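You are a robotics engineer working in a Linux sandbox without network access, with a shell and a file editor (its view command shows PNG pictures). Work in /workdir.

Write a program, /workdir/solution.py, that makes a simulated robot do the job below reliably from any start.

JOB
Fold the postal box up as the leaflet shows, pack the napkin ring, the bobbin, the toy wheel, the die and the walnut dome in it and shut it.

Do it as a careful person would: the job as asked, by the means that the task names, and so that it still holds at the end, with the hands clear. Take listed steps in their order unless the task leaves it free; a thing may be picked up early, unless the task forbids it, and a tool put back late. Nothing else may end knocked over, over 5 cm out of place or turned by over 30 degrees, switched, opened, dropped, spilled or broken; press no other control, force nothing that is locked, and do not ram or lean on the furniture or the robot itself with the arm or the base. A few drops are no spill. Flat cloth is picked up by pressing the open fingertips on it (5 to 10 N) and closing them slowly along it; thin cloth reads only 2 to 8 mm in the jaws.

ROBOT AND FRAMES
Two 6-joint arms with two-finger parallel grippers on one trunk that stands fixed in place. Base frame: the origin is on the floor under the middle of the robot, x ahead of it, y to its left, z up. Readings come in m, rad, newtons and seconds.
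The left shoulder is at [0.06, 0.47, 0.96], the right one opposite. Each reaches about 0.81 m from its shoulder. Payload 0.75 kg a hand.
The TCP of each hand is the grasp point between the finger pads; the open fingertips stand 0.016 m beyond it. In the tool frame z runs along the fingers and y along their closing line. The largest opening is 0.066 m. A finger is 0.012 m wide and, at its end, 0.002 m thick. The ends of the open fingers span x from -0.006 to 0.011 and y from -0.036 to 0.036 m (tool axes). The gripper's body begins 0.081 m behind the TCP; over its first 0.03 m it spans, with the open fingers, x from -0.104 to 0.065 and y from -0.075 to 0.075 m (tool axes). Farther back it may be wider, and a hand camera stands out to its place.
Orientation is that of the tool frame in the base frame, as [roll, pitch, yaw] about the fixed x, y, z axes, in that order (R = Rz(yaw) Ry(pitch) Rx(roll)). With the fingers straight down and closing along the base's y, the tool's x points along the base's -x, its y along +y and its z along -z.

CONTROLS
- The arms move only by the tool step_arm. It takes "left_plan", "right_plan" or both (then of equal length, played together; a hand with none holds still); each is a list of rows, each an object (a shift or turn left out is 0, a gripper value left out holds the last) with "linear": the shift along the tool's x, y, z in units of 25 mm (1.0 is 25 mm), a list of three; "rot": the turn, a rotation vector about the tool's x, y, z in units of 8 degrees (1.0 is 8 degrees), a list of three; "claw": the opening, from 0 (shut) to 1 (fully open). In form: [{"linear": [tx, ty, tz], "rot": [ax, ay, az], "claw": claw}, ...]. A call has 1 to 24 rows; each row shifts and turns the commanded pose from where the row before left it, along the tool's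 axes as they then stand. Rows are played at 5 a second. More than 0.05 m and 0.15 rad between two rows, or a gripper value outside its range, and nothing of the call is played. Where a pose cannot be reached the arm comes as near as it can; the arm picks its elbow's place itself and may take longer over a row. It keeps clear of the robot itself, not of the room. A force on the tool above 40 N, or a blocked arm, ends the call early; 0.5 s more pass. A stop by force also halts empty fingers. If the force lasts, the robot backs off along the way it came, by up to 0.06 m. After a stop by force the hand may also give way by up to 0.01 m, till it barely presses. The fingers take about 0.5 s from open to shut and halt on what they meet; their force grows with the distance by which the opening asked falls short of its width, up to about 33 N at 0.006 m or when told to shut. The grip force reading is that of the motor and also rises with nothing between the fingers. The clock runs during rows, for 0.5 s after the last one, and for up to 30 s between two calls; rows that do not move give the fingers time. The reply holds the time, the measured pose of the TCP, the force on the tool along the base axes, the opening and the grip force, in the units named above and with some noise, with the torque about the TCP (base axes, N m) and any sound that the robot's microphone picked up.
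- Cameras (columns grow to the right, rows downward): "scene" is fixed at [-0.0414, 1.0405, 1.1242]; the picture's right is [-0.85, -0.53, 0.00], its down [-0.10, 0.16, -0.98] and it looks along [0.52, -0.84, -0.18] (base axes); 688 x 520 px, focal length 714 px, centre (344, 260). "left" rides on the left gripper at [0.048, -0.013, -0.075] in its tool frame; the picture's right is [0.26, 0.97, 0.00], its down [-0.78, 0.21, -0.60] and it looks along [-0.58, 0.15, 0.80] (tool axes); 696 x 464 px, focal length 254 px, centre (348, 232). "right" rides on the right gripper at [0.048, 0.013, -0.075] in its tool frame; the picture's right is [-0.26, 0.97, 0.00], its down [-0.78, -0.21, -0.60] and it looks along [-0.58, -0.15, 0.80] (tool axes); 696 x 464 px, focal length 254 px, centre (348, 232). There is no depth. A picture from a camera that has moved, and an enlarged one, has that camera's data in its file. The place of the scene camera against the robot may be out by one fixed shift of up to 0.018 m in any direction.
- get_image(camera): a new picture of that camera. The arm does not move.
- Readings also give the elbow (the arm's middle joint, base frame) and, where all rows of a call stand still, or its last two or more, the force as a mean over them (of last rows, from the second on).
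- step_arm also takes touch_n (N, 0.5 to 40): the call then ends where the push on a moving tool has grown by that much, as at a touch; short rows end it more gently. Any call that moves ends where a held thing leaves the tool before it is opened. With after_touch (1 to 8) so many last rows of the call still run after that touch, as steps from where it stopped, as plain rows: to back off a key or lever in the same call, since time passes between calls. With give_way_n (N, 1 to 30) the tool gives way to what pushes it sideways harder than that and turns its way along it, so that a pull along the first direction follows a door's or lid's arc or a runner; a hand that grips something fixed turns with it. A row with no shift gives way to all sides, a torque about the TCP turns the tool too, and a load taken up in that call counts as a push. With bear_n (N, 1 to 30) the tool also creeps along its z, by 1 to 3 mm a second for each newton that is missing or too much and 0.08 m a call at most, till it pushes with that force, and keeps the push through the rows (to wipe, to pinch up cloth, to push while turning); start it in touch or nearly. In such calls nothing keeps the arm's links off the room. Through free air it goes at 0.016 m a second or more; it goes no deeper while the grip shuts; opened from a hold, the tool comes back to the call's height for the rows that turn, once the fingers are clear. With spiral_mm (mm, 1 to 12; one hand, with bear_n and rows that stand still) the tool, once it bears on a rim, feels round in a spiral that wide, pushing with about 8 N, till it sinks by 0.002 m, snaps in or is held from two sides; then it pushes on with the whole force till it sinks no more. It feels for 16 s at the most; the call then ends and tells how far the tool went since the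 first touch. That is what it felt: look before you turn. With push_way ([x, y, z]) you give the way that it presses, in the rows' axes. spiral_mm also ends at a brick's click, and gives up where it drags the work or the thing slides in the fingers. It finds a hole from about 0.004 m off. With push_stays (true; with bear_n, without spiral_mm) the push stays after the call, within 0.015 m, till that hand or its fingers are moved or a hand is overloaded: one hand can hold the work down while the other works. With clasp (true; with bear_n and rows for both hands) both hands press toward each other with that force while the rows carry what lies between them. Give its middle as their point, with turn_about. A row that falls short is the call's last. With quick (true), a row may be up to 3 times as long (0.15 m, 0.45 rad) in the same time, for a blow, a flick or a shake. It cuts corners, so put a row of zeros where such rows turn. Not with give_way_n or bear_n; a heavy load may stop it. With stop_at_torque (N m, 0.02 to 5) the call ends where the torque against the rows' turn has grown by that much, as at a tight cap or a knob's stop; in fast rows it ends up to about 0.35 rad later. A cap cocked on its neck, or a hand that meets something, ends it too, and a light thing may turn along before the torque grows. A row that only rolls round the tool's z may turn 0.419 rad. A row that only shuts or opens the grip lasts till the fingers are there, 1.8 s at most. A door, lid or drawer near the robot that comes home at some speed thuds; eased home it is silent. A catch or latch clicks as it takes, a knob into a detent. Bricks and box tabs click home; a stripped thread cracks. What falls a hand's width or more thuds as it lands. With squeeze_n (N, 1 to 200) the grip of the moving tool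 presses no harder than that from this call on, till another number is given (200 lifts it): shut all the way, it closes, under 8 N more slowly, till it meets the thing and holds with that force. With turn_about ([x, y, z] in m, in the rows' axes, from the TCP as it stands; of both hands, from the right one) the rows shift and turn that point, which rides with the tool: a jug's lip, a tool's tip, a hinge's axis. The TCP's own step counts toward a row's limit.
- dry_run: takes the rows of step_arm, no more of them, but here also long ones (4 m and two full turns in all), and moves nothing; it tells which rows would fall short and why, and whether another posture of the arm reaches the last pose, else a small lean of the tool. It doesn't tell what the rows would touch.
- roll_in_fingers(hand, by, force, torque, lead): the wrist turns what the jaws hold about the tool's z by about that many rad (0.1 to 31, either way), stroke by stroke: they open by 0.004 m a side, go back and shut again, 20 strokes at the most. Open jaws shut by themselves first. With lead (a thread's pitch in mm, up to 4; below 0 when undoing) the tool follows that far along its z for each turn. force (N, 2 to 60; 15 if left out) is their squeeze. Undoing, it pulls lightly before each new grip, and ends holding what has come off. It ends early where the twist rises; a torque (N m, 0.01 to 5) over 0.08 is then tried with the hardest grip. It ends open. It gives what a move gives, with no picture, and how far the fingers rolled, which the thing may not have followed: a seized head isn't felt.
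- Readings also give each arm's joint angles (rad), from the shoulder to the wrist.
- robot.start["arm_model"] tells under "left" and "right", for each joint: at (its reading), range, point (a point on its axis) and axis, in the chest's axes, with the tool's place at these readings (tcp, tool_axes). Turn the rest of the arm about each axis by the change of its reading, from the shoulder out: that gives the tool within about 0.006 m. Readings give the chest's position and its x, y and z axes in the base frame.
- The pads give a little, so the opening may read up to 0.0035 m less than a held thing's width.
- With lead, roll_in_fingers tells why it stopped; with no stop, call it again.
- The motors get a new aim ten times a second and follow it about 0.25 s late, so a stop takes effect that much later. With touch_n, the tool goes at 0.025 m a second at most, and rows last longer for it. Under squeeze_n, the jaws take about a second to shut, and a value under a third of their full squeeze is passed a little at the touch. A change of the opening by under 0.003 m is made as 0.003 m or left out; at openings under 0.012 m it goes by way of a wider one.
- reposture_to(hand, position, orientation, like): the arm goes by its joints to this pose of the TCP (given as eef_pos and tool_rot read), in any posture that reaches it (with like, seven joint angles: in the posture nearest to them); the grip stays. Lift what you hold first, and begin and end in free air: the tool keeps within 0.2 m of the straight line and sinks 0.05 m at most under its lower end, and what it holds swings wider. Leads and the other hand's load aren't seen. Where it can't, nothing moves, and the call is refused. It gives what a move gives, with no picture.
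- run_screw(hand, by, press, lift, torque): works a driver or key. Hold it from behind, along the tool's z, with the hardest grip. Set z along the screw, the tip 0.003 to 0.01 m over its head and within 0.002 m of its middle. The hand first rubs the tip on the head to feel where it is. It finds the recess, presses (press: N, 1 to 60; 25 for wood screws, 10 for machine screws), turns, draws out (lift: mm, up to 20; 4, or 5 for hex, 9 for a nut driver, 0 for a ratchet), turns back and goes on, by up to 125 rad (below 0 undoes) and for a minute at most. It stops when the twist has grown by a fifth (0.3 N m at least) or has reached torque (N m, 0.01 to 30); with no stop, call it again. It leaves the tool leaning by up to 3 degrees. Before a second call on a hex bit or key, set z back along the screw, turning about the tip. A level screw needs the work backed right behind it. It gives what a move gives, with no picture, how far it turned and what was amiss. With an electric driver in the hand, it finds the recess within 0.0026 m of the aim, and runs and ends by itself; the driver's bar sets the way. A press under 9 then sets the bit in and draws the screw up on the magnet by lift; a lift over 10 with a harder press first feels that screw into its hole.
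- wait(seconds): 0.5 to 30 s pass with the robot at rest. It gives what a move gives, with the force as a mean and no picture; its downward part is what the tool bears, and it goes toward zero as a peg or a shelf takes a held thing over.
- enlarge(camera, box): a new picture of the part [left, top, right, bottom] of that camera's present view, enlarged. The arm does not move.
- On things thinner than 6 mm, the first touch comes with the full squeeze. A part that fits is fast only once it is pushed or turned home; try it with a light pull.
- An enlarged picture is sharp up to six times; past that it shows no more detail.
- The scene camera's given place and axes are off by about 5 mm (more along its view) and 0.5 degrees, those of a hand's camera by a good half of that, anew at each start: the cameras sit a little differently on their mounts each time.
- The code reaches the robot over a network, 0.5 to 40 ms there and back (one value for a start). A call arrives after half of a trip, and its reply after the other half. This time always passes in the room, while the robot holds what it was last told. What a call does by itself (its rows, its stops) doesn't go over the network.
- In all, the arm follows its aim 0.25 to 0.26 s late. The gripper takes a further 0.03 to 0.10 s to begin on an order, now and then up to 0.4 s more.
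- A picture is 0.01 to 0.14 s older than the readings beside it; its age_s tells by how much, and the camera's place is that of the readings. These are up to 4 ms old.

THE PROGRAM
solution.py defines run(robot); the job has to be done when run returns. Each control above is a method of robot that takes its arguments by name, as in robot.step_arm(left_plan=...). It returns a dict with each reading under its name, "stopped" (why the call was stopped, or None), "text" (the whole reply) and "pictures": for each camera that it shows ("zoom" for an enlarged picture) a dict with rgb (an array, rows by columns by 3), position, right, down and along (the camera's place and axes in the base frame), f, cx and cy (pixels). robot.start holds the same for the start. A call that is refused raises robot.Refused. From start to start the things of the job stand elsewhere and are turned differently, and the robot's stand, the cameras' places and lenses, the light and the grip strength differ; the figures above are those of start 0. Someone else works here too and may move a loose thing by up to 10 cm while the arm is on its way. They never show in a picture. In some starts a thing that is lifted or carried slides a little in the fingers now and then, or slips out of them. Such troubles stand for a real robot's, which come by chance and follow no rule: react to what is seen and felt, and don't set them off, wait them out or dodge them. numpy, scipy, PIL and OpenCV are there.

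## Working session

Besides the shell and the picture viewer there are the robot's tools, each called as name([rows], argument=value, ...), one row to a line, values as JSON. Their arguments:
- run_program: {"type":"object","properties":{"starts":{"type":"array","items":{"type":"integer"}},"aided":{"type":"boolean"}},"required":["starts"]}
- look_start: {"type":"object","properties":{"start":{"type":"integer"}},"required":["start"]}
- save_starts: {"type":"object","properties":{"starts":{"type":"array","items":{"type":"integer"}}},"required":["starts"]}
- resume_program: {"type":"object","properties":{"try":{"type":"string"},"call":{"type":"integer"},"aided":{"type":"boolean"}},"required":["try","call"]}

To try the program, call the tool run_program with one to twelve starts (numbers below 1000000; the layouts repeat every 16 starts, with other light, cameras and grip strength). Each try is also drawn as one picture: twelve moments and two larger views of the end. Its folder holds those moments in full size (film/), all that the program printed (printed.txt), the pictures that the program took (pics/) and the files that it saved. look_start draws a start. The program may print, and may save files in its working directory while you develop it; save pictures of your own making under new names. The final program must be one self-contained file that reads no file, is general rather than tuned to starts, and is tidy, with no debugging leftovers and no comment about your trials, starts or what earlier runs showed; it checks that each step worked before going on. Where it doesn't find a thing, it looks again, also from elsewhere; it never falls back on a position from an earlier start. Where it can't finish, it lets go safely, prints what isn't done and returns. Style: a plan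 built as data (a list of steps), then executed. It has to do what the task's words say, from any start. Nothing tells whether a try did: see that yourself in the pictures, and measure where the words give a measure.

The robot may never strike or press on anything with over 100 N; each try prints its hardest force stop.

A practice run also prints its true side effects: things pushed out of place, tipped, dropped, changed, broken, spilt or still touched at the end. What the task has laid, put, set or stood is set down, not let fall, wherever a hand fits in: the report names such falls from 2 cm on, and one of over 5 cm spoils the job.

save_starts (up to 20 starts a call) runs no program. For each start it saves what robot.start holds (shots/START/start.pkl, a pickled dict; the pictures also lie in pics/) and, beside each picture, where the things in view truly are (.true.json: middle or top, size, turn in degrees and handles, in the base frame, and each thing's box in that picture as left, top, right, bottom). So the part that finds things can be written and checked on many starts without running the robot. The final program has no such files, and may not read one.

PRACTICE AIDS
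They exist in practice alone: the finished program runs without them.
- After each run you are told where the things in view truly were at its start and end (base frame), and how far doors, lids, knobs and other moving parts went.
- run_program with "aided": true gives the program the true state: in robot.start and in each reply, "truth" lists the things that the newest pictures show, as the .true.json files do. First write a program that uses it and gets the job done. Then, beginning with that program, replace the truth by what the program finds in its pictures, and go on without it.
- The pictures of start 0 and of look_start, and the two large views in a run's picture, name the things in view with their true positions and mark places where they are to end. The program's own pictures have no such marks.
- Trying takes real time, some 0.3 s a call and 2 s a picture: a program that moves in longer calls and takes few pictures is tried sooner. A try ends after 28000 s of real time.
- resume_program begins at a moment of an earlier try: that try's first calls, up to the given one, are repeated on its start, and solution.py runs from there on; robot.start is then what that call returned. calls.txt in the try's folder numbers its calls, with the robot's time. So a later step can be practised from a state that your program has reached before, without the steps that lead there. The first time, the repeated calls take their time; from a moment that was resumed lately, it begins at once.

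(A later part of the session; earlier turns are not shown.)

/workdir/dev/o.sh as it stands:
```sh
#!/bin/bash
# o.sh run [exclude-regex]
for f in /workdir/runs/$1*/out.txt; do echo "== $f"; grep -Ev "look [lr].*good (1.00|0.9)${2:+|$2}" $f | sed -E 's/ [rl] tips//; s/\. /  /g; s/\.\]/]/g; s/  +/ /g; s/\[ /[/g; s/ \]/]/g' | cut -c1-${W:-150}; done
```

```bash
cd /workdir; wc -l src/*.py; sed -n 380,760p src/j_two.py
```

```text
    91 src/a_math.py
    95 src/b_card.py
   243 src/c_vision.py
   302 src/d_arm.py
   156 src/e_space.py
   327 src/f_world.py
   164 src/g_survey.py
   179 src/h_things.py
   269 src/i_fold.py
   653 src/j_two.py
   214 src/k_items.py
   354 src/l_plan.py
    89 src/m_run.py
  3136 total

    def done(self, world):
        return lid_height(world.angles) > 32 and bend(world.angles, "back wall") > 6

    def result(self, angles):
        return {**angles, "back wall": 18 * DEG}

    @staticmethod
    def pose(angles, back, along, flip, lean, out=15.0, opening=0.0):
        """The hold on the flap: as the lid lies, or with the lid straight and the back wall at an angle."""
        E, t = panel_frames(angles if back is None else {**angles, "back wall": back * DEG, "lid": 0.0})["lid flap"]
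        R = axes(E[:, 0], flip * E[:, 2]) @ turn(Y_ * lean * DEG)
        return E @ (-292.4 - out, along, 0) * MM + t - R @ TIP, R, opening * MM

    def ways(self, angles):
        solids, ways = panel_solids(angles, 8 * MM), []
        lifted_lid = panel_solids({**angles, "back wall": 60 * DEG, "lid": 0.0}, 8 * MM)
        holders = pins([(u, 0, 1.5) for u in (-55, -30, 0)], solids + lifted_lid, panel_solids(angles, 4 * MM))
        for holder in holders:                                  # far from the back wall, the base lifts with it
            holder.cost += 6 * (holder.support[0, 0] + 0.055)
        for top, along, flip, lean in product((60, 50), (0, 25, -25), (1, -1), (0, 12, -12, 24, -24)):
            grip = along, flip, lean
            way = Way([self.pose(angles, None, *grip, 65, 30), *(self.pose(angles, b, *grip) for b in (None, 25, top)),
                       self.pose(angles, top / 2 - 3, *grip, 65, 30)],
                      (lean / 45) ** 2 + abs(along) / 200 + (60 - top) / 50, [(-0.08, 0, 0)], grip=grip, top=top)
            if way.room(solids) > 0:
                ways.append(way.held_by("back", holders))
        return ways

    def do(self, world, way):
        arm = world.arms[way.hand]

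        def at(back, *more):
            return world.to_base(self.pose(world.angles, back, *way.grip, *more))

        take_places(world, way, at(None, 65, 30), 27)
        world.look(arm.hand, ["lid flap"])
        arm.move([at(None, 42, 30)], free=True)
        arm.move([at(None, 15, 30)], free=True)
        arm.grip(0, squeeze_n=200)
        note(world, arm, "grip", 2)
        if not 0.8 * MM < arm.width < 4.5 * MM:
            raise Failed("the flap is not in the fingers")
        rest, B = springs_back("back wall", way.top - 12), box_frame(world.place)[1]
        up = np.linspace(np.arcsin(lid_height(world.angles) / 206) / DEG, way.top, 16)[1:]
        for part, pull in ((up[:9], 9), (up[9:], self.pull), (np.linspace(way.top, rest, 7)[1:], 0)):
            arm.play([(arm.joints_for(*at(back)[:2]), 0.0, 0, 0, B @ (-cos(back), 0, sin(back)) * pull) for back in part])
            note(world, arm, f"lid {part[-1]:.0f}", 2)
        arm.grip(30 * MM)
        arm.move([at(rest, 65, 30)], step=12 * MM)
        unpin(world, way.holders[0])
        world.angles, self.pull = {**world.angles, "back wall": rest * DEG}, min(self.pull + 3, 18)
        world.disturbed()
        world.inspect(arm.hand, self.panels)


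class Raise:
    """Push the lid from behind with shut fingertips till the back wall stands."""

    tries = 5
    what = "raise the back wall"
    panels = ["back wall", "lid"]

    def done(self, world):
        return lid_height(world.angles) > 75 and bend(world.angles, "back wall") > 22

    def result(self, angles):
        return {**angles, "back wall": 34 * DEG, "lid": 0.0}

    @staticmethod
    def pose(back, lid, flip, side, lean, off=0.0):
        """The pose that holds the lid at these angles, or stays so many mm behind it."""
        E, t = panel_frames({"back wall": back * DEG, "lid": lid * DEG})["lid"]
        slope, inset = min(lean - (11.5 if flip < 0 else 20), 90 - back - lid), np.interp(back + lid, (100, 140), (28, 95))
        at = E @ (-292.4, 0, -1.5) * MM + t + (inset * np.array([sin(slope), 0, -cos(slope)]) - off * X_) * MM
        R = turn(X_ * side * DEG) @ axes(leaning(lean * DEG, -X_), flip * Y_)
        return at - R @ (TIP - X_ * flip * 4.8 * MM), R, 6 * MM

    @staticmethod
    def course(angles):
        """The back wall's and the lid's angles along the way."""
        back, lid = bend(angles, "back wall"), bend(angles, "lid")
        return np.linspace((back, lid), (88, max(lid, 11) + 10 * (lid > 20)), int((88 - back) / 5) + 2)

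    def swings(self, angles, course, leans):
        """The hand's figures, poses and cost for each way to push the lid along a course."""
        for hand in product((1, -1), (0, 15, -15, 28, -28), leans):
            first = self.pose(*course[0], *hand, 32)
            poses = [raised(first, 0.05), first, *(self.pose(*step, *hand) for step in course[::-4][::-1])]
            yield hand, poses, (hand[1] / 55) ** 2 + (hand[2] < leans[0]) * 0.15 + (hand[0] > 0) * 0.1

    @staticmethod
    def passed(angles, course):
        return [solid for back, lid in course[::-4]
                for solid in panel_solids({**angles, "back wall": back * DEG, "lid": lid * DEG}, 10 * MM)]

    def ways(self, angles):
        course, solids = self.course(angles), panel_solids(angles, 6 * MM)
        holders = pins([(0, 0, 1.5), (25, 0, 1.5)], self.passed(angles, course), panel_solids(angles, 4 * MM))
        ways = [Way(poses, cost, [(-0.08, 0, 0), (0.08, 0, 0)], figures=hand)
                for hand, poses, cost in self.swings(angles, course, (34, 24))]
        return [way.held_by("back", holders) for way in ways if way.room(solids) > 0]

    def push(self, world, way):
        """Pin the box and push the lid along its course. Gives the hand's poses as a function, and the last angles."""
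        arm = world.arms[way.hand]

        def at(step, off=0.0):
            return world.to_base(self.pose(*step, *way.figures, off))

        course = self.course(world.angles)
        take_places(world, way, raised(at(course[0], 32), 0.05), 22)
        arm.move([at(course[0], 32)], step=10 * MM, free=True)
        for part in np.array_split(course, 2):
            arm.move([at(step) for step in part], step=16 * MM, rest=0)
            note(world, arm, f"swing {part[-1].round()}", 2)
        return at, course[-1]

    def do(self, world, way):
        arm, (at, last) = world.arms[way.hand], self.push(world, way)
        back = np.linspace(last, (42, 0), 9)[1:]
        arm.move([at(step) for step in back] + [at(back[-1], 15), raised(at(back[-1], 15), 0.05)], step=20 * MM)
        unpin(world, way.holders[0])
        world.angles = self.result(world.angles)
        world.disturbed()
        world.inspect(arm.hand, self.panels)


class Shut(Raise):
    """Lay the lid over, brace the box from behind, and tuck the flap in. Its spring is what holds the lid."""

    what = "shut the lid"
    LEVEL = np.linspace((88, 48), (88, 70), 6)[1:]              # the lid's way on once the box is no longer pinned

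    def done(self, world):
        return lid_height(world.angles) < 76 and bend(world.angles, "back wall") > 70

    def result(self, angles):
        return {**angles, **dict.fromkeys(["back wall", "lid", "lid flap"], 90 * DEG)}

    def course(self, angles):
        rising = Raise.course(angles)
        return np.vstack([rising, np.linspace(rising[-1], (88, 48), 8)[1:]])

    @staticmethod
    def bracing(flip, side, behind=0.0, up=0.0):
        """One fingertip on the table and the other at the back wall."""
        R = turn(X_ * side * DEG) @ axes(leaning(32 * DEG, -X_), flip * np.array([cos(32), 0, sin(32)]))
        at = np.array([-138.5 - behind, 0, up - 1.5 + 4.8 * abs(sin(side))]) * MM
        at[1] -= 0.056 * flip * R[1, 1]
        return at - R @ (TIP - Y_ * flip * 0.028), R, 0.056

    @staticmethod
    def tucking(flip, lean, slope, beyond, off=0.0, dip=22.6, opening=52):
        """One fingertip on the lid, which has this slope, and the other before the flap, so far beyond its crease."""
        E, t = panel_frames({"back wall": 88 * DEG, "lid": (92 - slope) * DEG})["lid"]
        R = axes(E @ (sin(dip), 0, cos(dip)), flip * E @ (-cos(dip), 0, sin(dip))) @ turn(Y_ * lean * DEG)
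        at = E @ (-244.4 - beyond, 0, -1.5 - off - 4.8 * abs(sin(lean))) * MM + t
        return at - R @ (TIP - Y_ * flip * opening * MM / 2), R, opening * MM

    def ways(self, angles):
        course, solids, ways = self.course(angles), panel_solids(self.result(angles), 6 * MM), []
        holders = pins([(83.2, v, 44.5) for v in (0, 35, -35)], self.passed(angles, course),
                       panel_solids(angles, 4 * MM, FRONT + NAMES[1:7]))
        tuckers = [Way([raised(self.tucking(*hand, 22, 30, 4), 0.04),
                        *(self.tucking(*hand, *at) for at in ((17, -5), (9, -5), (0, -5, 0, -6, 66), (17, 29)))],
                       (hand[1] / 55) ** 2, [(0.08, 0, 0)], figures=hand)
                   for hand in product((1, -1), range(-30, 31, 10))]
        for (hand, poses, cost), flip in product(self.swings(angles, course, (32,)), (1, -1)):
            n, brace = len(poses), (flip, hand[1] * 0.7)
            poses = [*poses, self.pose(*self.LEVEL[-1], *hand), self.bracing(*brace, 15, 50), self.bracing(*brace)]
            way = Way(poses, cost, [(-0.14, 0, 0), (0.08, 0, 0)], figures=hand, brace=brace)
            if way.room(solids) > 0:
                ways.append(way.held_by("back", holders, slice(n)).held_by("back", tuckers, slice(n, None)))
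        return ways

    def do(self, world, way):
        arm, (holder, tucker) = world.arms[way.hand], way.holders

        def tucking(*figures):
            return world.to_base(self.tucking(*tucker.figures, *figures))

        if bend(world.angles, "lid") > 27:
            raise Failed("the lid hangs so far forward that its wings would come down behind the ears")
        at, _ = self.push(world, way)
        unpin(world, holder)
        arm.move([at(step) for step in self.LEVEL], step=6 * MM)
        note(world, arm, "level", 2)
        world.angles = {**world.angles, "back wall": 88 * DEG, "lid": 70 * DEG}
        world.disturbed(3 * MM, DEG)
        world.travel(tucker.hand, raised(tucking(22, 30, 4), 0.04))
        world.look(tucker.hand, ["lid", "lid flap"])
        arm.other.move([raised(tucking(22, 30, 4), 0.01)], step=10 * MM, free=True)
        arm.other.move([tucking(22, 30)] * 5 + [tucking(17, 29)], step=6 * MM)
        note(world, arm.other, "on lid", 2)
        world.angles["lid"] = 75 * DEG
        self.brace(world, arm, way)
        self.tuck(world, arm.other, tucking, tucker.figures[0])
        p, R = arm.pose()
        arm.move([(p + UP * 0.006, R), (p + UP * 0.07 - level(world.place[2]) * 0.03, R)], step=12 * MM)
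        world.rest(arm.hand)
        p, R = arm.other.pose()
        arm.other.move([(p + UP * 0.02, R)], step=3 * MM)
        note(world, arm.other, "off", 2)
        arm.other.move([(p + UP * 0.05 + level(world.place[2]) * 0.02, R)], step=8 * MM)
        world.angles = self.result(world.angles)
        world.disturbed()
        world.inspect(tucker.hand, self.panels)

    def brace(self, world, arm, way):
        def at(*figures):
            return world.to_base(self.bracing(*way.brace, *figures))

        (p, R), forwards = arm.pose(arm.goal), level(world.place[2])
        arm.move([(p + UP * 0.015 - forwards * 0.008, R), (p + UP * 0.03 - forwards * 0.07, R)], step=12 * MM)
        arm.swing(arm.joints_for(*at(15, 50)[:2]), 0.056)
        arm.move([at(12, 7)], step=10 * MM, free=True)
        arm.settle(*at(2, 6)[:2], tries=1)
        arm.move([at(2, 6), at()], step=3 * MM, rest=0)
        arm.bear(at(), 24, -way.brace[0])
        note(world, arm, "braced", 2)
        world.place[:] += level(world.place[2]) * (world.point_in_box(arm.tip(way.brace[0]))[0] + 0.0895)

    @staticmethod
    def tuck(world, arm, at, finger):
        back = -level(world.place[2])
        for beyond, force in (((24, 18, 13), 1), ((9, 5), 4), ((1, -2), 6), ((-5,), 7)):
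            arm.trace([at(17, b) for b in beyond], finger, back * force - UP * 1.5, most=9)
            note(world, arm, f"tuck {beyond[-1]}")
        arm.insist(at(17, -5), finger, back * 7 - UP * 1.5)
        note(world, arm, "tucked", 2)
        for slopes in ((15, 13, 11), (9,)):
            arm.trace([at(slope, -5) for slope in slopes], finger, back * 7 - UP * 1.5, most=9)
        arm.insist(at(9, -5), finger, back * 7 - UP * 1.5)
        note(world, arm, "entered", 2)
        arm.trim = np.zeros(6)
        arm.trace([at(9, -5, 0, dip, opening) for dip, opening in ((21, 56), (18, 61), (14, 66), (9, 66), (4, 66))],
                  -finger, -UP * 2, most=4)
        note(world, arm, "clear", 2)
        for slopes in ((7, 5, 3), (2, 1)):
            arm.trace([at(slope, -5, 0, slope - 6, 66) for slope in slopes], -finger, -UP * 5, most=6)
        arm.insist(at(1, -5, 0, -5, 66), -finger, -UP * 5)
        note(world, arm, "home", 2)


class Home:
    """Press the lid down till it is flush with the walls."""

    tries = 5
    what = "press the lid home"
    panels = ["back wall", "lid"]

    def done(self, world):
        return lid_height(world.angles) < 49 and bend(world.angles, "back wall") > 70

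    def result(self, angles):
        return {**angles, "back wall": 90 * DEG, "lid": 90 * DEG}

    def ways(self, angles):
        return pins([(40, v, 42.5) for v in (0, 25, -25)], panel_solids(angles, 8 * MM), ())

    def do(self, world, way):
        arm = world.arms[way.hand]
        world.travel(arm.hand, world.to_base(way.pose(0)))
        pose = world.to_base(way.pose(1))
        arm.settle(*raised(pose, 38 * MM)[:2], tries=1)
        for heights in (range(32, 7, -4), (6, 3, 0)):
            arm.trace([raised(pose, up * MM) for up in heights], 0, -UP * 4, most=6)
        arm.insist(pose, 0, -UP * 4)
        note(world, arm, "home", 2)
        arm.move([raised(pose, 0.02), raised(pose, 0.06)])
        world.angles = self.result(world.angles)
        world.disturbed(2 * MM, DEG)
        world.inspect(arm.hand, self.panels)
```

```bash
cd /workdir; cat dev/st.sh; ls runs/117_start52 | grep -v "^p[0-9]" ; grep -n "MARK\|Trying\|Failed" runs/117_start52/out.txt | tail -12; dev/st.sh 117_start52 28 29 'zzzz' | cut -c1-260 | tail -60
```

```text
#!/bin/bash
# st.sh run k0 k1 [exclude] : the log of these steps
W=${W:-190} /workdir/dev/o.sh $1 "${4:-look . n .* good 0.[89]. dx[^{]*$|drag|down:}" | awk -v a="[$2]" -v b="[$3]" '/^MARK/ && index($0,a){p=1} /^MARK/ && index($0,b){print; p=0} p'
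calls.txt
film
film.png
log.pkl
mark109.pkl
mark130.pkl
mark151.pkl
mark174.pkl
mark196.pkl
mark224.pkl
mark23.pkl
mark255.pkl
mark300.pkl
mark329.pkl
mark371.pkl
mark408.pkl
mark427.pkl
mark451.pkl
mark503.pkl
mark569.pkl
mark612.pkl
mark635.pkl
mark655.pkl
mark679.pkl
mark699.pkl
mark730.pkl
mark763.pkl
mark794.pkl
mark810.pkl
mark826.pkl
mark92.pkl
out.txt
pics
pics.pkl
printed.txt
shots.pkl
solution.py
391:MARK 730 1376s 1207s  [24] pack the bobbin
400:Trying to pack the bobbin: the bobbin was not where it had been seen.
414:MARK 763 1450s 1246s  [25] pack the toy wheel
427:MARK 794 1515s 1282s  [26] pack the die
436:MARK 810 1549s 1299s  [27] pack the walnut dome
445:MARK 826 1580s 1314s  [28] shut the lid
470:Trying to shut the lid: the lid hangs so far forward that its wings would come down behind the ears.
473:Trying to shut the lid: the lid hangs so far forward that its wings would come down behind the ears.
477:Trying to shut the lid: the lid hangs so far forward that its wings would come down behind the ears.
480:Trying to shut the lid: the lid hangs so far forward that its wings would come down behind the ears.
487:    raise Failed(f"could not {step.what}")
488:lib.Failed: could not shut the lid
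MARK 826 1580s 1314s [28] shut the lid
 route from [0.27 0.32] 59 -> here right cost 0.36 score 0.95 {'figures': (1, 28, 32)} 
 841 pin: [84.9 -0.4 44.4] [82.1 -0.4 46.2] lag [-0.3 0.3 1.7] F [-0 -3 20] w 3.4/4.0 sq 0
 844 swing [74 9]: [-125 4.4 170.8] [-125 -0.9 168] lag [2.4 -0.5 3] F [-4 1 -1] w 6.0/6.0 sq 0
 845 swing [88 48]: [-39.1 4.6 97.3] [-39.1 -0.7 94.5] lag [-0.5 -0.8 -2.3] F [1 0 4] w 6.0/6.0 sq 0
 847 level: [-30 4.2 70.9] [-30 -1 68.1] lag [0.1 -0.4 -1.9] F [-3 1 3] w 5.8/6.0 sq 0
 T 849 {lid: 69, back wall: 91, left back ear: 90}
 851 on lid: [99.8 -0.5 81.7] [47.4 -0.7 86.7] lag [1 0.5 0.6] F [-3 -9 0] w 52.6/52.0 sq 0
 857 braced: [-91.3 -0.5 29.9] [-139.1 9.8 1.7] lag [0.5 0.3 -1.7] F [-14 1 24] w 56.4/56.0 sq 1
 858 tuck 13: [86.2 1.9 75.8] [33.9 1.8 80.9] lag [-0.8 -1.8 1.8] F [4 9 1] w 52.6/52.0 sq 1
 859 tuck 5: [75.4 2.2 76] [22.9 2.4 81.2] lag [2.4 -2.2 -0.8] F [6 8 1] w 52.8/52.0 sq 1
 860 tuck -2: [66.6 2.5 72.4] [13.5 2.5 77.8] lag [4.7 -2.4 0.7] F [8 9 1] w 53.3/52.0 sq 2
 861 tuck -5: [65.9 1.4 72.8] [12.9 1.2 78.2] lag [2.5 -1.3 -0.6] F [9 9 2] w 53.3/52.0 sq 3
 864 tucked: [66 -0.6 70.5] [12.9 -0.2 75.8] lag [2.5 0.3 1.7] F [4 -5 3] w 53.3/52.0 sq 3
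 869 entered: [68.4 0.7 52.4] [16.7 0.9 65.4] lag [2.4 -0.9 -2.4] F [5 -4 -1] w 53.3/52.0 sq 3
 870 clear: [81.9 0.5 72.3] [16.1 0.1 67] lag [3.6 -0.5 -4.2] F [1 8 4] w 66.0/66.0 sq 0
 875 home: [80.7 -3.3 72.6] [15.5 -2.8 66.7] lag [6 2.6 -18.9] F [3 13 22] w 65.5/66.0 sq 0
 878 off: [80.3 -2.2 89.1] [14.5 -1.7 83.2] lag [0.2 -1.1 3.5] F [0 1 -2] w 66.0/66.0 sq 0
 T 881 {lid flap: 66, lid: 50, right back ear: 88, left lid wing: 96, back wall: 52, box: (0.416, -0.042, 58.0, 0), napkin ring: (0.424, -0.098, 0.757, 0), bobbin: (0.413, -0.042, 0.759, 0),
 doubt 7.0 883 look l n 386 good 0.86 dx [0.7 0.7 0] err [4.2 0.1] -0.2 {'back wall': (52, 52), 'lid': (49, 50)}
 route from [0.271 0.324] 58 -> here right cost 0.26 score 1.05 {'figures': (-1, 28, 32)} 
Trying to shut the lid: the lid hangs so far forward that its wings would come down behind the ears.
 doubt 7.0 885 look l n 394 good 0.86 dx [0.5 0.4 -0.1] err [4.3 -0.2] -0.1 {'back wall': (52, 52), 'lid': (49, 50)}
 route from [0.271 0.324] 58 -> here right cost 0.36 score 0.92 {'figures': (1, 28, 32)} 
Trying to shut the lid: the lid hangs so far forward that its wings would come down behind the ears.
 T 887 {left back ear: 88}
 doubt 7.0 887 look l n 357 good 0.86 dx [1.1 1.8 -0] err [5 -1.3] 0.0 {'back wall': (53, 52), 'lid': (49, 50)}
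 route from [0.271 0.325] 58 -> here right cost 0.07 score 0.84 {'figures': (-1, 15, 32)} 
Trying to shut the lid: the lid hangs so far forward that its wings would come down behind the ears.
 doubt 6.3 889 look l n 356 good 0.85 dx [0.8 -0.3 0.1] err [4.3 -1.6] 0.0 {'back wall': (53, 52), 'lid': (49, 50)}
 route from [0.27 0.325] 58 -> here right cost 0.41 score 0.79 {'figures': (-1, 28, 32)} 
Trying to shut the lid: the lid hangs so far forward that its wings would come down behind the ears.
 doubt 6.3 891 look l n 353 good 0.85 dx [0.3 0.2 0] err [4.2 -1.9] 0.0 {'back wall': (53, 52), 'lid': (49, 50)}
Traceback (most recent call last):
 File "/workdir/dev/rig.py", line 111, in go
 OPT['step']=k; OPT['level']=levels.get(k,1); mark(w,k,plan[k].what); carry_out(w,P,plan[k:])
 ~~~~~~~~~^^^^^^^^^^^^^^
 File "/workdir/src/m_run.py", line 53, in carry_out
 raise Failed(f"could not {step.what}")
lib.Failed: could not shut the lid
```

```bash
cd /workdir; dev/st.sh 117_start63 28 29 'zzzz' | cut -c1-260 | tail -60
```

```text
MARK 959 1800s 1411s [28] shut the lid
 route from [0.289 0.299] 58 -> here right cost 0.36 score 0.57 {'figures': (1, 28, 32)} 
 974 pin: [84.3 1.4 44.8] [82.1 1.4 46.2] lag [0.1 -1.2 1.5] F [0 4 22] w 2.6/4.0 sq 0
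 977 swing [74 9]: [-124.9 3.2 170.1] [-124.9 -2.3 167.2] lag [2 0.8 3.7] F [-4 2 0] w 6.2/6.0 sq 0
 978 swing [88 48]: [-39 2.5 98.3] [-39 -2.9 95.5] lag [-0.7 1.4 -3.3] F [2 -2 4] w 6.1/6.0 sq 0
 980 level: [-31.1 2.9 69.8] [-31.1 -2.5 66.9] lag [1.1 1 -0.7] F [-6 1 3] w 6.1/6.0 sq 0
 T 982 {lid: 69, lid flap: 56, back wall: 91, left back ear: 90, right back ear: 90}
 984 on lid: [99.5 -0.5 85.4] [47.7 -0.4 90.4] lag [1.2 0.4 -3.9] F [-1 -10 -0] w 52.0/52.0 sq 0
 992 braced: [-93.2 0.7 28.2] [-139.2 10.2 1.3] lag [1.4 -0.5 -0.7] F [-5 -1 26] w 54.1/56.0 sq 0
 993 tuck 13: [84.9 0.6 79] [33 0.3 84.3] lag [0.4 -0.4 -2.3] F [4 10 1] w 52.2/52.0 sq 1
 994 tuck 5: [74.6 1.5 75.9] [22.3 1.8 81.4] lag [3.2 -1.6 -1.7] F [6 8 1] w 52.6/52.0 sq 2
 995 tuck -2: [66.1 1.4 74] [13.5 1.5 79.5] lag [5.2 -1.5 -1.8] F [7 9 1] w 52.9/52.0 sq 2
 996 tuck -5: [65.3 0.5 73.3] [12.3 0.6 78.8] lag [3.3 -0.6 -2] F [6 4 3] w 53.2/52.0 sq 2
 999 tucked: [64.9 0 73.3] [12.2 0.3 78.7] lag [3.6 -0.1 -1.9] F [7 6 3] w 53.0/52.0 sq 2
 1004 entered: [68.1 -0.2 50.1] [17 0.1 63] lag [2.6 -0 -1] F [1 -9 1] w 52.7/52.0 sq 1
 1005 clear: [83.5 -0.8 71.7] [17.8 -1 66.3] lag [2.1 0.8 -4.4] F [2 9 3] w 66.0/66.0 sq 0
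 1010 home: [82.6 -3.2 72.2] [17.9 -2.4 66.1] lag [4 2.4 -19.3] F [4 16 26] w 65.0/66.0 sq 0
 1013 off: [81.8 -4.2 93.5] [16.1 -3.4 87.3] lag [0.9 0.5 -1] F [-0 1 -2] w 66.0/66.0 sq 0
 T 1017 {lid flap: 67, lid: 49, right side: 88, right back ear: 88, back wall: 52, box: (0.419, -0.009, 57.0, 0), napkin ring: (0.424, -0.059, 0.757, 0), bobbin: (0.416, -0.013, 0.759, 0), t
 T 1019 {left back ear: 88}
 doubt 7.0 1019 look l n 354 good 0.86 dx [0.4 1 0.3] err [1.4 0.5] 0.2 {'back wall': (52, 52), 'lid': (50, 49)}
 route from [0.29 0.304] 57 -> here right cost 0.26 score 1.06 {'figures': (-1, 28, 32)} 
Trying to shut the lid: the lid hangs so far forward that its wings would come down behind the ears.
 doubt 6.4 1021 look l n 291 good 0.88 dx [0.3 -0.7 0.2] err [0.7 0.5] 0.2 {'back wall': (52, 52), 'lid': (49, 49)}
 route from [0.29 0.304] 57 -> here right cost 0.36 score 0.96 {'figures': (1, 28, 32)} 
Trying to shut the lid: the lid hangs so far forward that its wings would come down behind the ears.
 doubt 6.2 1023 look l n 290 good 0.89 dx [0.2 -0 -0] err [0.8 0.1] 0.1 {'back wall': (52, 52), 'lid': (49, 49)}
 route from [0.289 0.304] 57 -> here right cost 0.41 score 0.91 {'figures': (-1, 28, 32)} 
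Trying to shut the lid: the lid hangs so far forward that its wings would come down behind the ears.
 doubt 6.1 1025 look l n 291 good 0.88 dx [0.4 0.2 0] err [0.5 0.4] 0.3 {'back wall': (52, 52), 'lid': (49, 49)}
 route from [0.29 0.304] 57 -> here right cost 0.51 score 0.81 {'figures': (1, 28, 32)} 
Trying to shut the lid: the lid hangs so far forward that its wings would come down behind the ears.
 doubt 6.1 1027 look l n 297 good 0.88 dx [0.3 -0.2 0.1] err [0.3 0.1] 0.2 {'back wall': (52, 52), 'lid': (49, 49)}
Traceback (most recent call last):
 File "/workdir/dev/rig.py", line 111, in go
 OPT['step']=k; OPT['level']=levels.get(k,1); mark(w,k,plan[k].what); carry_out(w,P,plan[k:])
 ~~~~~~~~~^^^^^^^^^^^^^^
 File "/workdir/src/m_run.py", line 53, in carry_out
 raise Failed(f"could not {step.what}")
lib.Failed: could not shut the lid
```

```bash
cd /workdir; for r in runs/117_* runs/116_* runs/115_*; do echo "$(basename $r)"; grep -E "^ *[0-9]+ (on lid|braced|tucked|entered|clear|home):" $r/out.txt | cut -c1-150 | sed 's/sq.*//' ; done | awk '/^11/{print; next} /tucked|entered|home|braced/{print}' | head -170
```

```text
117_start42
 904 braced: r tips [-90.6 -0.3 28.6] [-137.8 9.3 0.4] lag [-0.5 0.4 -0.4] F [-9. -1. 24.] w 55.8/56.0 
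 911 tucked: l tips [64.3 0.5 71. ] [11.6 0.6 76.3] lag [ 4. -0.5 1.2] F [ 4. -1. 2.] w 53.0/52.0 
 916 entered: l tips [68.6 0.9 47.9] [17. 1. 60.5] lag [ 2.3 -0.9 2.2] F [1. 1. 3.] w 53.2/52.0 
 922 home: l tips [87.2 0.9 49.1] [21.8 1.2 42.1] lag [-0.1 -1. 5.2] F [1. 3. 1.] w 65.8/66.0 
117_start43
 894 braced: r tips [-91.8 0.1 28.9] [-137.9 5.2 0.4] lag [ 0.1 -0. -0.7] F [-5. -0. 30.] w 54.4/56.0 
 901 tucked: l tips [65.9 0.8 73.2] [13.3 0.8 78.5] lag [ 2.1 -0.8 -0.3] F [8. 4. 3.] w 52.9/52.0 
 903 entered: l tips [69.3 1. 49.9] [18.3 1.1 62.3] lag [ 1.2 -1.1 1.1] F [ 2. -8. -1.] w 52.5/52.0 
 909 home: l tips [87.7 1.7 50.8] [22.2 2. 43.6] lag [-0.6 -1.7 4.4] F [0. 3. 2.] w 65.9/66.0 
117_start51
 995 braced: r tips [-92.5 -0.1 27.5] [-138.9 9.3 0.3] lag [0.9 0.3 0.1] F [-0. 0. 21.] w 54.6/56.0 
 1002 tucked: l tips [64.8 -0.3 73.5] [11.4 -0.2 78.9] lag [ 3.8 0.3 -1.4] F [6. 3. 2.] w 53.6/52.0 
 1007 entered: l tips [67.7 -0.5 48.9] [15.7 -0.2 61.6] lag [3.4 0.5 1.2] F [ 8. -2. 2.] w 53.6/52.0 
 1013 home: l tips [86.6 1.9 47.8] [21.2 2. 40.8] lag [ 0.5 -1.8 6.4] F [-1. -3. 7.] w 65.7/66.0 
117_start52
 857 braced: r tips [-91.3 -0.5 29.9] [-139.1 9.8 1.7] lag [ 0.5 0.3 -1.7] F [-14. 1. 24.] w 56.4/56.0 
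 864 tucked: l tips [66. -0.6 70.5] [12.9 -0.2 75.8] lag [2.5 0.3 1.7] F [ 4. -5. 3.] w 53.3/52.0 
 869 entered: l tips [68.4 0.7 52.4] [16.7 0.9 65.4] lag [ 2.4 -0.9 -2.4] F [ 5. -4. -1.] w 53.3/52.0 
 875 home: l tips [80.7 -3.3 72.6] [15.5 -2.8 66.7] lag [ 6. 2.6 -18.9] F [ 3. 13. 22.] w 65.5/66.0 
117_start53
 991 braced: r tips [-92.2 0. 29. ] [-138.1 4.9 0.9] lag [ 0.3 0.2 -1.1] F [-2. 1. 23.] w 54.0/56.0 
 995 tucked: l tips [66.2 0.7 73.3] [13.8 0.6 78.5] lag [ 1.7 -0.6 -0.3] F [10. 8. 2.] w 52.6/52.0 
 1000 entered: l tips [69.3 -0.3 53.5] [18.4 -0.5 65.9] lag [ 1.2 0.3 -2.5] F [ 2. -6. 0.] w 52.4/52.0 
 1006 home: l tips [88. 1.9 50.5] [22.5 2.2 43.4] lag [-0.9 -1.9 4.6] F [0. 2. 2.] w 65.9/66.0 
117_start54
 804 braced: r tips [-91.6 -0.7 27.8] [-137.6 9.  0.7] lag [-0.1 0.8 -0.2] F [-6. -2. 31.] w 54.2/56.0 
 811 tucked: l tips [62.9 0.3 72.8] [10.4 0.6 78.3] lag [ 5.2 -0.5 -0.7] F [ 5. -0. 1.] w 52.8/52.0 
 816 entered: l tips [68.6 1.8 47.5] [17.3 2. 60. ] lag [ 2.1 -1.8 2.7] F [3. 8. 3.] w 52.8/52.0 
 822 home: l tips [87.6 2.3 49.6] [22.1 2.2 42.6] lag [-0.5 -2. 4.6] F [3. 6. 1.] w 65.8/66.0 
117_start57
 915 braced: r tips [-91.4 0.1 27.5] [-137.7 9.8 0.1] lag [-0.2 -0. 0.3] F [-6. -1. 25.] w 54.6/56.0 
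 922 tucked: l tips [65.7 -0.3 73.7] [12.8 -0.4 78.9] lag [ 2.5 0.3 -0.7] F [6. 3. 2.] w 53.1/52.0 
 927 entered: l tips [69. 1.2 48.6] [17.5 1.2 61.3] lag [ 1.7 -1.1 2.2] F [4. 1. 2.] w 53.1/52.0 
 933 home: l tips [87.5 1.2 50.5] [21.9 1.1 43.5] lag [-0.3 -1. 4.5] F [ 0. -1. 2.] w 65.9/66.0 
117_start58
 891 braced: r tips [-92.4 0.7 27.2] [-138.2 9.9 0.5] lag [ 0.5 -0.4 0.2] F [-2. 1. 22.] w 53.8/56.0 
 898 tucked: l tips [65.9 0.8 71.8] [13.2 0.7 77.2] lag [ 2.4 -0.8 0.3] F [ 5. -0. 4.] w 53.0/52.0 
 903 entered: l tips [69.6 0.2 47.4] [18.3 0.3 59.9] lag [ 1.2 -0.2 2.8] F [ 4. -0. 2.] w 52.8/52.0 
 909 home: l tips [88.3 2. 49.1] [22.7 2. 41.9] lag [-1.1 -1.9 5.3] F [3. 8. 2.] w 66.0/66.0 
117_start59
 931 braced: r tips [-91.4 0.1 28.8] [-138.1 9.6 1.3] lag [-0.1 0.1 -1. ] F [-3. 1. 24.] w 55.0/56.0 
 938 tucked: l tips [65.2 -0.1 72.2] [12.8 -0.1 77.5] lag [3. 0.1 0. ] F [6. 2. 3.] w 52.6/52.0 
 943 entered: l tips [68.1 0.8 49.8] [17. 1.1 62.4] lag [ 2.6 -0.9 0.3] F [6. 2. 2.] w 52.6/52.0 
 946 home: l tips [87.2 0.9 52.8] [22.1 0.8 45.8] lag [-0.3 -0.8 1.5] F [ 0. -1. 4.] w 65.5/66.0 
117_start60
 927 braced: r tips [-91.7 -0. 28.2] [-137.4 9.7 0.9] lag [-0.1 0.1 -0.4] F [-3. -2. 26.] w 54.1/56.0 
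 934 tucked: l tips [65.1 -0.4 72.1] [12.4 -0.4 77.5] lag [3.2 0.3 0.1] F [ 3. -0. 2.] w 53.0/52.0 
 939 entered: l tips [69.4 1.6 47.7] [17.7 1.3 60.4] lag [ 1.6 -1.4 2.4] F [2. 3. 2.] w 53.2/52.0 
 945 home: l tips [87.3 2. 50.2] [21.7 2. 43.2] lag [-0.1 -1.8 4.1] F [2. 6. 2.] w 66.0/66.0 
117_start61
 969 braced: r tips [-91.2 -0.1 30.4] [-137.9 4.6 1.6] lag [-0.2 0.4 -2.1] F [-8. 3. 24.] w 55.1/56.0 
 976 tucked: l tips [65.6 -0.1 72.4] [13.3 -0.1 77.5] lag [ 2.6 0.1 -0.1] F [ 6. -2. 2.] w 52.5/52.0 
 981 entered: l tips [68.5 0.8 50.6] [17.5 1.1 63.1] lag [ 2.1 -0.9 -0.4] F [ 3. -6. 0.] w 52.5/52.0 
 987 home: l tips [88.5 2.5 48.9] [23. 2.5 41.7] lag [-1.3 -2.3 5.5] F [3. 5. 1.] w 65.9/66.0 
117_start63
 992 braced: r tips [-93.2 0.7 28.2] [-139.2 10.2 1.3] lag [ 1.4 -0.5 -0.7] F [-5. -1. 26.] w 54.1/56.0 
 999 tucked: l tips [64.9 0. 73.3] [12.2 0.3 78.7] lag [ 3.6 -0.1 -1.9] F [7. 6. 3.] w 53.0/52.0 
 1004 entered: l tips [68.1 -0.2 50.1] [17. 0.1 63. ] lag [ 2.6 -0. -1. ] F [ 1. -9. 1.] w 52.7/52.0 
 1010 home: l tips [82.6 -3.2 72.2] [17.9 -2.4 66.1] lag [ 4. 2.4 -19.3] F [ 4. 16. 26.] w 65.0/66.0 
116_start36
 906 braced: r tips [-92.3 0.5 28.9] [-138.3 9.7 1.8] lag [ 0.5 -0.2 -1.3] F [-0. 0. 19.] w 54.2/56.0 
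 913 tucked: l tips [65.8 0.6 72.3] [13.4 0.6 77.7] lag [ 2.3 -0.5 -0.2] F [7. 8. 1.] w 52.6/52.0 
 918 entered: l tips [69.7 0.1 47.6] [18.7 0.1 60.2] lag [ 0.9 -0.1 2.5] F [ 4. -3. 1.] w 52.5/52.0 
 924 home: l tips [87.5 0.1 49.4] [22. 0.2 42.5] lag [-0.4 -0.1 4.8] F [2. 3. 1.] w 65.9/66.0 
116_start41
 863 braced: r tips [-92.1 1.3 28.5] [-138. 10.5 1.4] lag [ 0.3 -0.9 -0.9] F [-5. 0. 25.] w 54.1/56.0 
 870 tucked: l tips [66. 0.3 72. ] [13.5 0.2 77.2] lag [ 2.2 -0.2 0.2] F [ 8. 11. 2.] w 52.7/52.0 
 875 entered: l tips [68.5 1.2 52.5] [17.6 1.5 65. ] lag [ 2. -1.3 -2.3] F [5. 7. 0.] w 52.4/52.0 
 881 home: l tips [86.8 1.8 49.2] [21.2 2. 42.2] lag [ 0.4 -1.7 5. ] F [ 2. 11. -0.] w 66.0/66.0 
116_start42
116_start43
116_start44
 925 braced: r tips [-91.9 -0.3 27.9] [-137.9 9.4 0.7] lag [ 0.2 0.4 -0.2] F [-0. -0. 22.] w 54.3/56.0 
 932 tucked: l tips [65.4 0. 73. ] [12.6 -0. 78.4] lag [ 3. -0. -0.8] F [6. 2. 3.] w 53.1/52.0 
 937 entered: l tips [69.3 0.5 48.3] [17.7 0.6 60.8] lag [ 1.6 -0.6 1.9] F [6. 2. 1.] w 53.1/52.0 
 943 home: l tips [87.2 1.4 49.2] [21.8 1.3 42.2] lag [-0.1 -1.3 5.1] F [-2. -5. 3.] w 65.8/66.0 
116_start45
 992 braced: r tips [-90.9 -0.4 29.4] [-137.8 9.  1.6] lag [-0.4 0.7 -1.4] F [-7. -0. 22.] w 55.4/56.0 
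 999 tucked: l tips [64.3 1.1 71.3] [11.7 1.5 76.6] lag [ 4. -1.3 0.9] F [5. 6. 2.] w 52.9/52.0 
 1004 entered: l tips [69.4 2.4 46.3] [17.6 2.3 59.1] lag [ 1.6 -2.1 3.7] F [2. 5. 2.] w 53.3/52.0 
 1010 home: l tips [87.8 1.5 49.6] [22.1 1.3 42.6] lag [-0.6 -1.3 4.7] F [1. 4. 1.] w 66.1/66.0 
116_start47
 977 braced: r tips [-92.4 0.3 27.9] [-138.3 9.6 0.9] lag [ 0.5 0. -0.4] F [ 0. -1. 22.] w 54.0/56.0 
 984 tucked: l tips [65.2 0.6 71.8] [12.9 0.6 77. ] lag [ 2.9 -0.5 0.5] F [5. 6. 2.] w 52.5/52.0 
 989 entered: l tips [68.7 1.3 48.5] [17.8 1.3 61.1] lag [ 1.8 -1.2 1.7] F [2. 6. 2.] w 52.5/52.0 
 995 home: l tips [88. 3.3 48.2] [22.6 3.1 41.1] lag [-0.9 -3. 6.2] F [0. 3. 1.] w 65.8/66.0 
116_start49
 909 braced: r tips [-92.3 0.4 28.7] [-138.1 9.6 1.6] lag [ 0.4 -0. -1. ] F [-7. 0. 22.] w 54.0/56.0 
 916 tucked: l tips [65.8 -0.5 71.4] [12.7 -0.5 76.7] lag [2.7 0.4 0.8] F [5. 2. 2.] w 53.3/52.0 
 919 entered: l tips [69.9 0.9 49.3] [18.1 1. 61.8] lag [ 1.1 -0.9 0.9] F [ 2. -3. 2.] w 53.3/52.0 
 925 home: l tips [87.9 2.1 49.6] [22.4 2.2 42.5] lag [-0.7 -2. 4.7] F [ 0. -0. 1.] w 65.9/66.0 
116_start50
 946 braced: r tips [-91.6 0.4 29.2] [-139.1 10.  1.2] lag [ 0.6 -0.3 -1.1] F [-10. -0. 23.] w 56.0/56.0 
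 953 tucked: l tips [65.2 0.1 72.6] [13.1 0.2 77.9] lag [ 2.8 -0.1 -0.4] F [8. 6. 2.] w 52.4/52.0 
 958 entered: l tips [67.8 -0. 50.7] [17. 0.3 63.3] lag [ 2.6 -0.2 -0.6] F [ 3. -3. 1.] w 52.4/52.0 
 964 home: l tips [86.9 2.2 47.2] [21.5 2.4 40.1] lag [ 0.2 -2.1 7.1] F [-1. -1. 6.] w 65.8/66.0 
116_start55
 1008 braced: r tips [-92.5 0.8 29.1] [-138.5 9.9 1.9] lag [ 0.7 -0.3 -1.5] F [-2. 0. 16.] w 54.2/56.0 
 1015 tucked: l tips [65.8 0.2 70.7] [12.9 0.5 76.1] lag [ 2.6 -0.3 1.4] F [6. 8. 3.] w 53.1/52.0 
 1020 entered: l tips [68.8 0.6 49.1] [17.4 0.7 61.6] lag [ 2. -0.6 1. ] F [4. 5. 1.] w 52.9/52.0 
 1026 home: l tips [87.3 1.7 49.9] [22.1 1.8 43.1] lag [-0.3 -1.6 4.3] F [1. 1. 2.] w 65.5/66.0 
116_start56
116_start62
 1094 braced: r tips [-92.8 -0.5 28.4] [-138.1 -0.7 0.2] lag [ 0.7 0.5 -1. ] F [ 0. -2. 20.] w 53.3/56.0 
 1101 tucked: l tips [14.1 1.3 78.2] [66.4 1.3 73.1] lag [ 1.5 -1.2 -0.1] F [13. 7. 3.] w 52.6/52.0 
 1106 entered: l tips [19. 1.8 62.8] [69.7 1.8 50.4] lag [ 0.6 -1.7 0.6] F [ 6. 2. -0.] w 52.2/52.0 
 1112 home: l tips [22.5 1.8 41.8] [87.3 1.6 48.9] lag [-0.5 -1.6 6.2] F [0. 3. 7.] w 65.2/66.0 
115_start29
 952 braced: r tips [-92.6 0.1 28.9] [-138.9 5.  0.4] lag [ 1. 0.1 -0.7] F [-7. 3. 25.] w 54.6/56.0 
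 959 tucked: l tips [65.7 0.9 73. ] [13.2 1. 78.2] lag [ 2.3 -0.9 0. ] F [10. 6. 2.] w 52.8/52.0 
 961 entered: l tips [69.3 1. 50.1] [18. 1.2 62.5] lag [ 1.4 -1.2 0.9] F [-1. -6. 1.] w 52.8/52.0 
 967 home: l tips [86.7 0.8 49.5] [21. 0.7 42.5] lag [ 0.5 -0.7 5.6] F [-1. 0. 3.] w 66.1/66.0 
115_start31
 1010 braced: r tips [-92.2 0. 28. ] [-138.7 9.8 0.8] lag [ 0.6 0. -0.4] F [-2. -0. 19.] w 54.7/56.0 
 1017 tucked: l tips [64.6 -0.3 70.9] [11.7 -0.2 76.4] lag [4. 0.3 0.4] F [6. 3. 3.] w 53.2/52.0 
 1022 entered: l tips [67.9 1.4 46.7] [16.2 1.4 59.5] lag [ 3.1 -1.3 2.6] F [ 4. -0. 2.] w 53.2/52.0 
 1028 home: l tips [87.6 2.6 48.2] [21.9 2.7 41.1] lag [-0.3 -2.4 5.3] F [-0. 2. 2.] w 66.1/66.0 
115_start34
 890 braced: r tips [-92.5 0.1 28.5] [-137.9 9.7 1.8] lag [ 0.4 0.1 -1.1] F [ 0. -0. 22.] w 53.6/56.0 
 897 tucked: l tips [65.4 -0.9 74.2] [12.5 -0.5 79.4] lag [ 3.1 0.7 -1.9] F [6. 1. 0.] w 53.1/52.0 
 902 entered: l tips [69.2 0.3 48. ] [17.6 0.3 60.6] lag [ 1.7 -0.2 2.1] F [2. 9. 1.] w 53.1/52.0 
 908 home: l tips [86.7 1.4 49. ] [21.1 1.5 42.2] lag [ 0.4 -1.3 5.2] F [-0. 4. 1.] w 66.0/66.0 
115_start35
 894 braced: r tips [-91.5 0. 28.3] [-137.9 9.5 0.9] lag [-0.1 0.2 -0.5] F [-7. -0. 25.] w 54.8/56.0 
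 901 tucked: l tips [65.5 -1. 71.5] [12.3 -1. 77.1] lag [3. 0.9 0.6] F [ 6. -2. 3.] w 53.5/52.0 
 906 entered: l tips [68. 0.1 48.7] [16.4 0.3 61.3] lag [ 2.9 -0.1 1.4] F [ 5. -2. 2.] w 53.1/52.0 
 912 home: l tips [87.7 0.8 48.4] [22.7 0.8 41.5] lag [-0.8 -0.8 5.8] F [-1. -1. 2.] w 65.3/66.0 
115_start37
 946 braced: r tips [-91.6 0.4 28. ] [-138.1 9.6 0.6] lag [ 0.1 -0. -0.3] F [-5. 0. 25.] w 54.7/56.0 
 952 tucked: l tips [67.1 1.2 71.9] [14.7 1.2 77.2] lag [ 0.8 -1.2 1. ] F [ 9. 10. 2.] w 52.7/52.0 
 954 entered: l tips [69.4 0.2 51.5] [18.1 0.6 63.8] lag [ 1.3 -0.4 -0.4] F [ 6. -3. 2.] w 52.8/52.0 
 960 home: l tips [88. 3.4 49.5] [22.4 4. 42.4] lag [-0.8 -3.5 5.6] F [2. 5. 5.] w 65.9/66.0 
115_start38
 925 braced: r tips [-91.5 -0.4 28.4] [-137.7 4.6 0. ] lag [-0.1 0.6 -0.3] F [-1. -1. 22.] w 54.4/56.0 
 932 tucked: l tips [13.2 1.4 76.5] [65.8 1.1 71.3] lag [ 2.7 -1.2 0.1] F [7. 7. 1.] w 52.8/52.0 
 937 entered: l tips [17.8 2. 61.7] [69.1 1.8 49. ] lag [ 1.7 -1.9 0.2] F [ 2. -1. -1.] w 52.8/52.0 
 943 home: l tips [22.3 1.6 39.8] [87.8 1.7 47. ] lag [-0.6 -1.5 6.5] F [-4. -7. 9.] w 65.9/66.0 
115_start39
 942 braced: r tips [-91.4 0.9 28.3] [-137.  5.8 0.2] lag [-0.6 -0.7 -0.3] F [ 7. -1. 15.] w 53.8/56.0 
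 949 tucked: l tips [64.3 0.9 72.6] [11.7 0.7 77.9] lag [ 4. -0.7 -0.4] F [5. 2. 3.] w 52.8/52.0 
 954 entered: l tips [68.1 1.9 49.6] [17.2 2. 62.3] lag [ 2.4 -1.9 0.5] F [ 2. 0. -1.] w 52.5/52.0 
 960 home: l tips [87.8 1.5 49.2] [22.3 1.9 42.1] lag [-0.7 -1.5 5.1] F [2. 3. 3.] w 65.9/66.0 
115_start40
 995 braced: r tips [-89.9 0. 30.5] [-134.3 9.6 4.1] lag [-2.5 0.1 -3.2] F [10. -2. 22.] w 52.5/56.0 
 1002 tucked: l tips [66.3 -0.7 72. ] [14. -0.6 77.2] lag [1.8 0.7 0.2] F [1. 3. 0.] w 52.5/52.0 
 1007 entered: l tips [71. 3. 48.2] [20. 2.9 60.7] lag [-0.4 -2.8 2. ] F [1. 6. 1.] w 52.5/52.0 
 1013 home: l tips [88.2 3.3 47. ] [22.6 3.5 39.7] lag [-1. -3.2 7.4] F [1. 5. 0.] w 66.0/66.0 
115_start46
 950 braced: r tips [-92.7 -0.6 29. ] [-139.1 -0.6 0.3] lag [ 1.1 0.6 -1.4] F [-6. 7. 22.] w 54.6/56.0 
 957 tucked: l tips [66.3 1.5 72.4] [14.1 1.4 77.6] lag [ 1.8 -1.5 -0.2] F [7. 3. 2.] w 52.5/52.0 
 959 entered: l tips [69.5 -0. 49. ] [18.5 -0. 61.5] lag [1.1 0. 1.2] F [-3. -5. 0.] w 52.5/52.0 
 965 home: l tips [88.1 1. 48.5] [22.6 1.1 41.2] lag [-0.9 -1. 6. ] F [ 0. -1. 1.] w 65.9/66.0 
115_start48
 961 braced: r tips [-93.3 -0.6 27.5] [-139.4 -0.8 -1.1] lag [1.5 0.6 0.1] F [-2. -1. 21.] w 54.2/56.0 
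 968 tucked: l tips [65.8 1.8 72.7] [13.3 1.6 77.8] lag [ 2.5 -1.7 -0.4] F [ 3. -0. 2.] w 52.8/52.0 
 970 entered: l tips [70.8 0.2 48.9] [19.7 0.5 61.4] lag [-0.1 -0.4 1.3] F [-2. -4. -1.] w 52.6/52.0 
 976 home: l tips [87.9 1.5 49.6] [22.5 2. 42.1] lag [-0.7 -1.7 5. ] F [0. 0. 4.] w 65.8/66.0 
 991 home: l tips [42.3 0.5 38.8] [39.1 0.5 38.8] lag [-0.7 -0.4 3.7] F [-0. -0. 8.] w 3.2/4.0 
```

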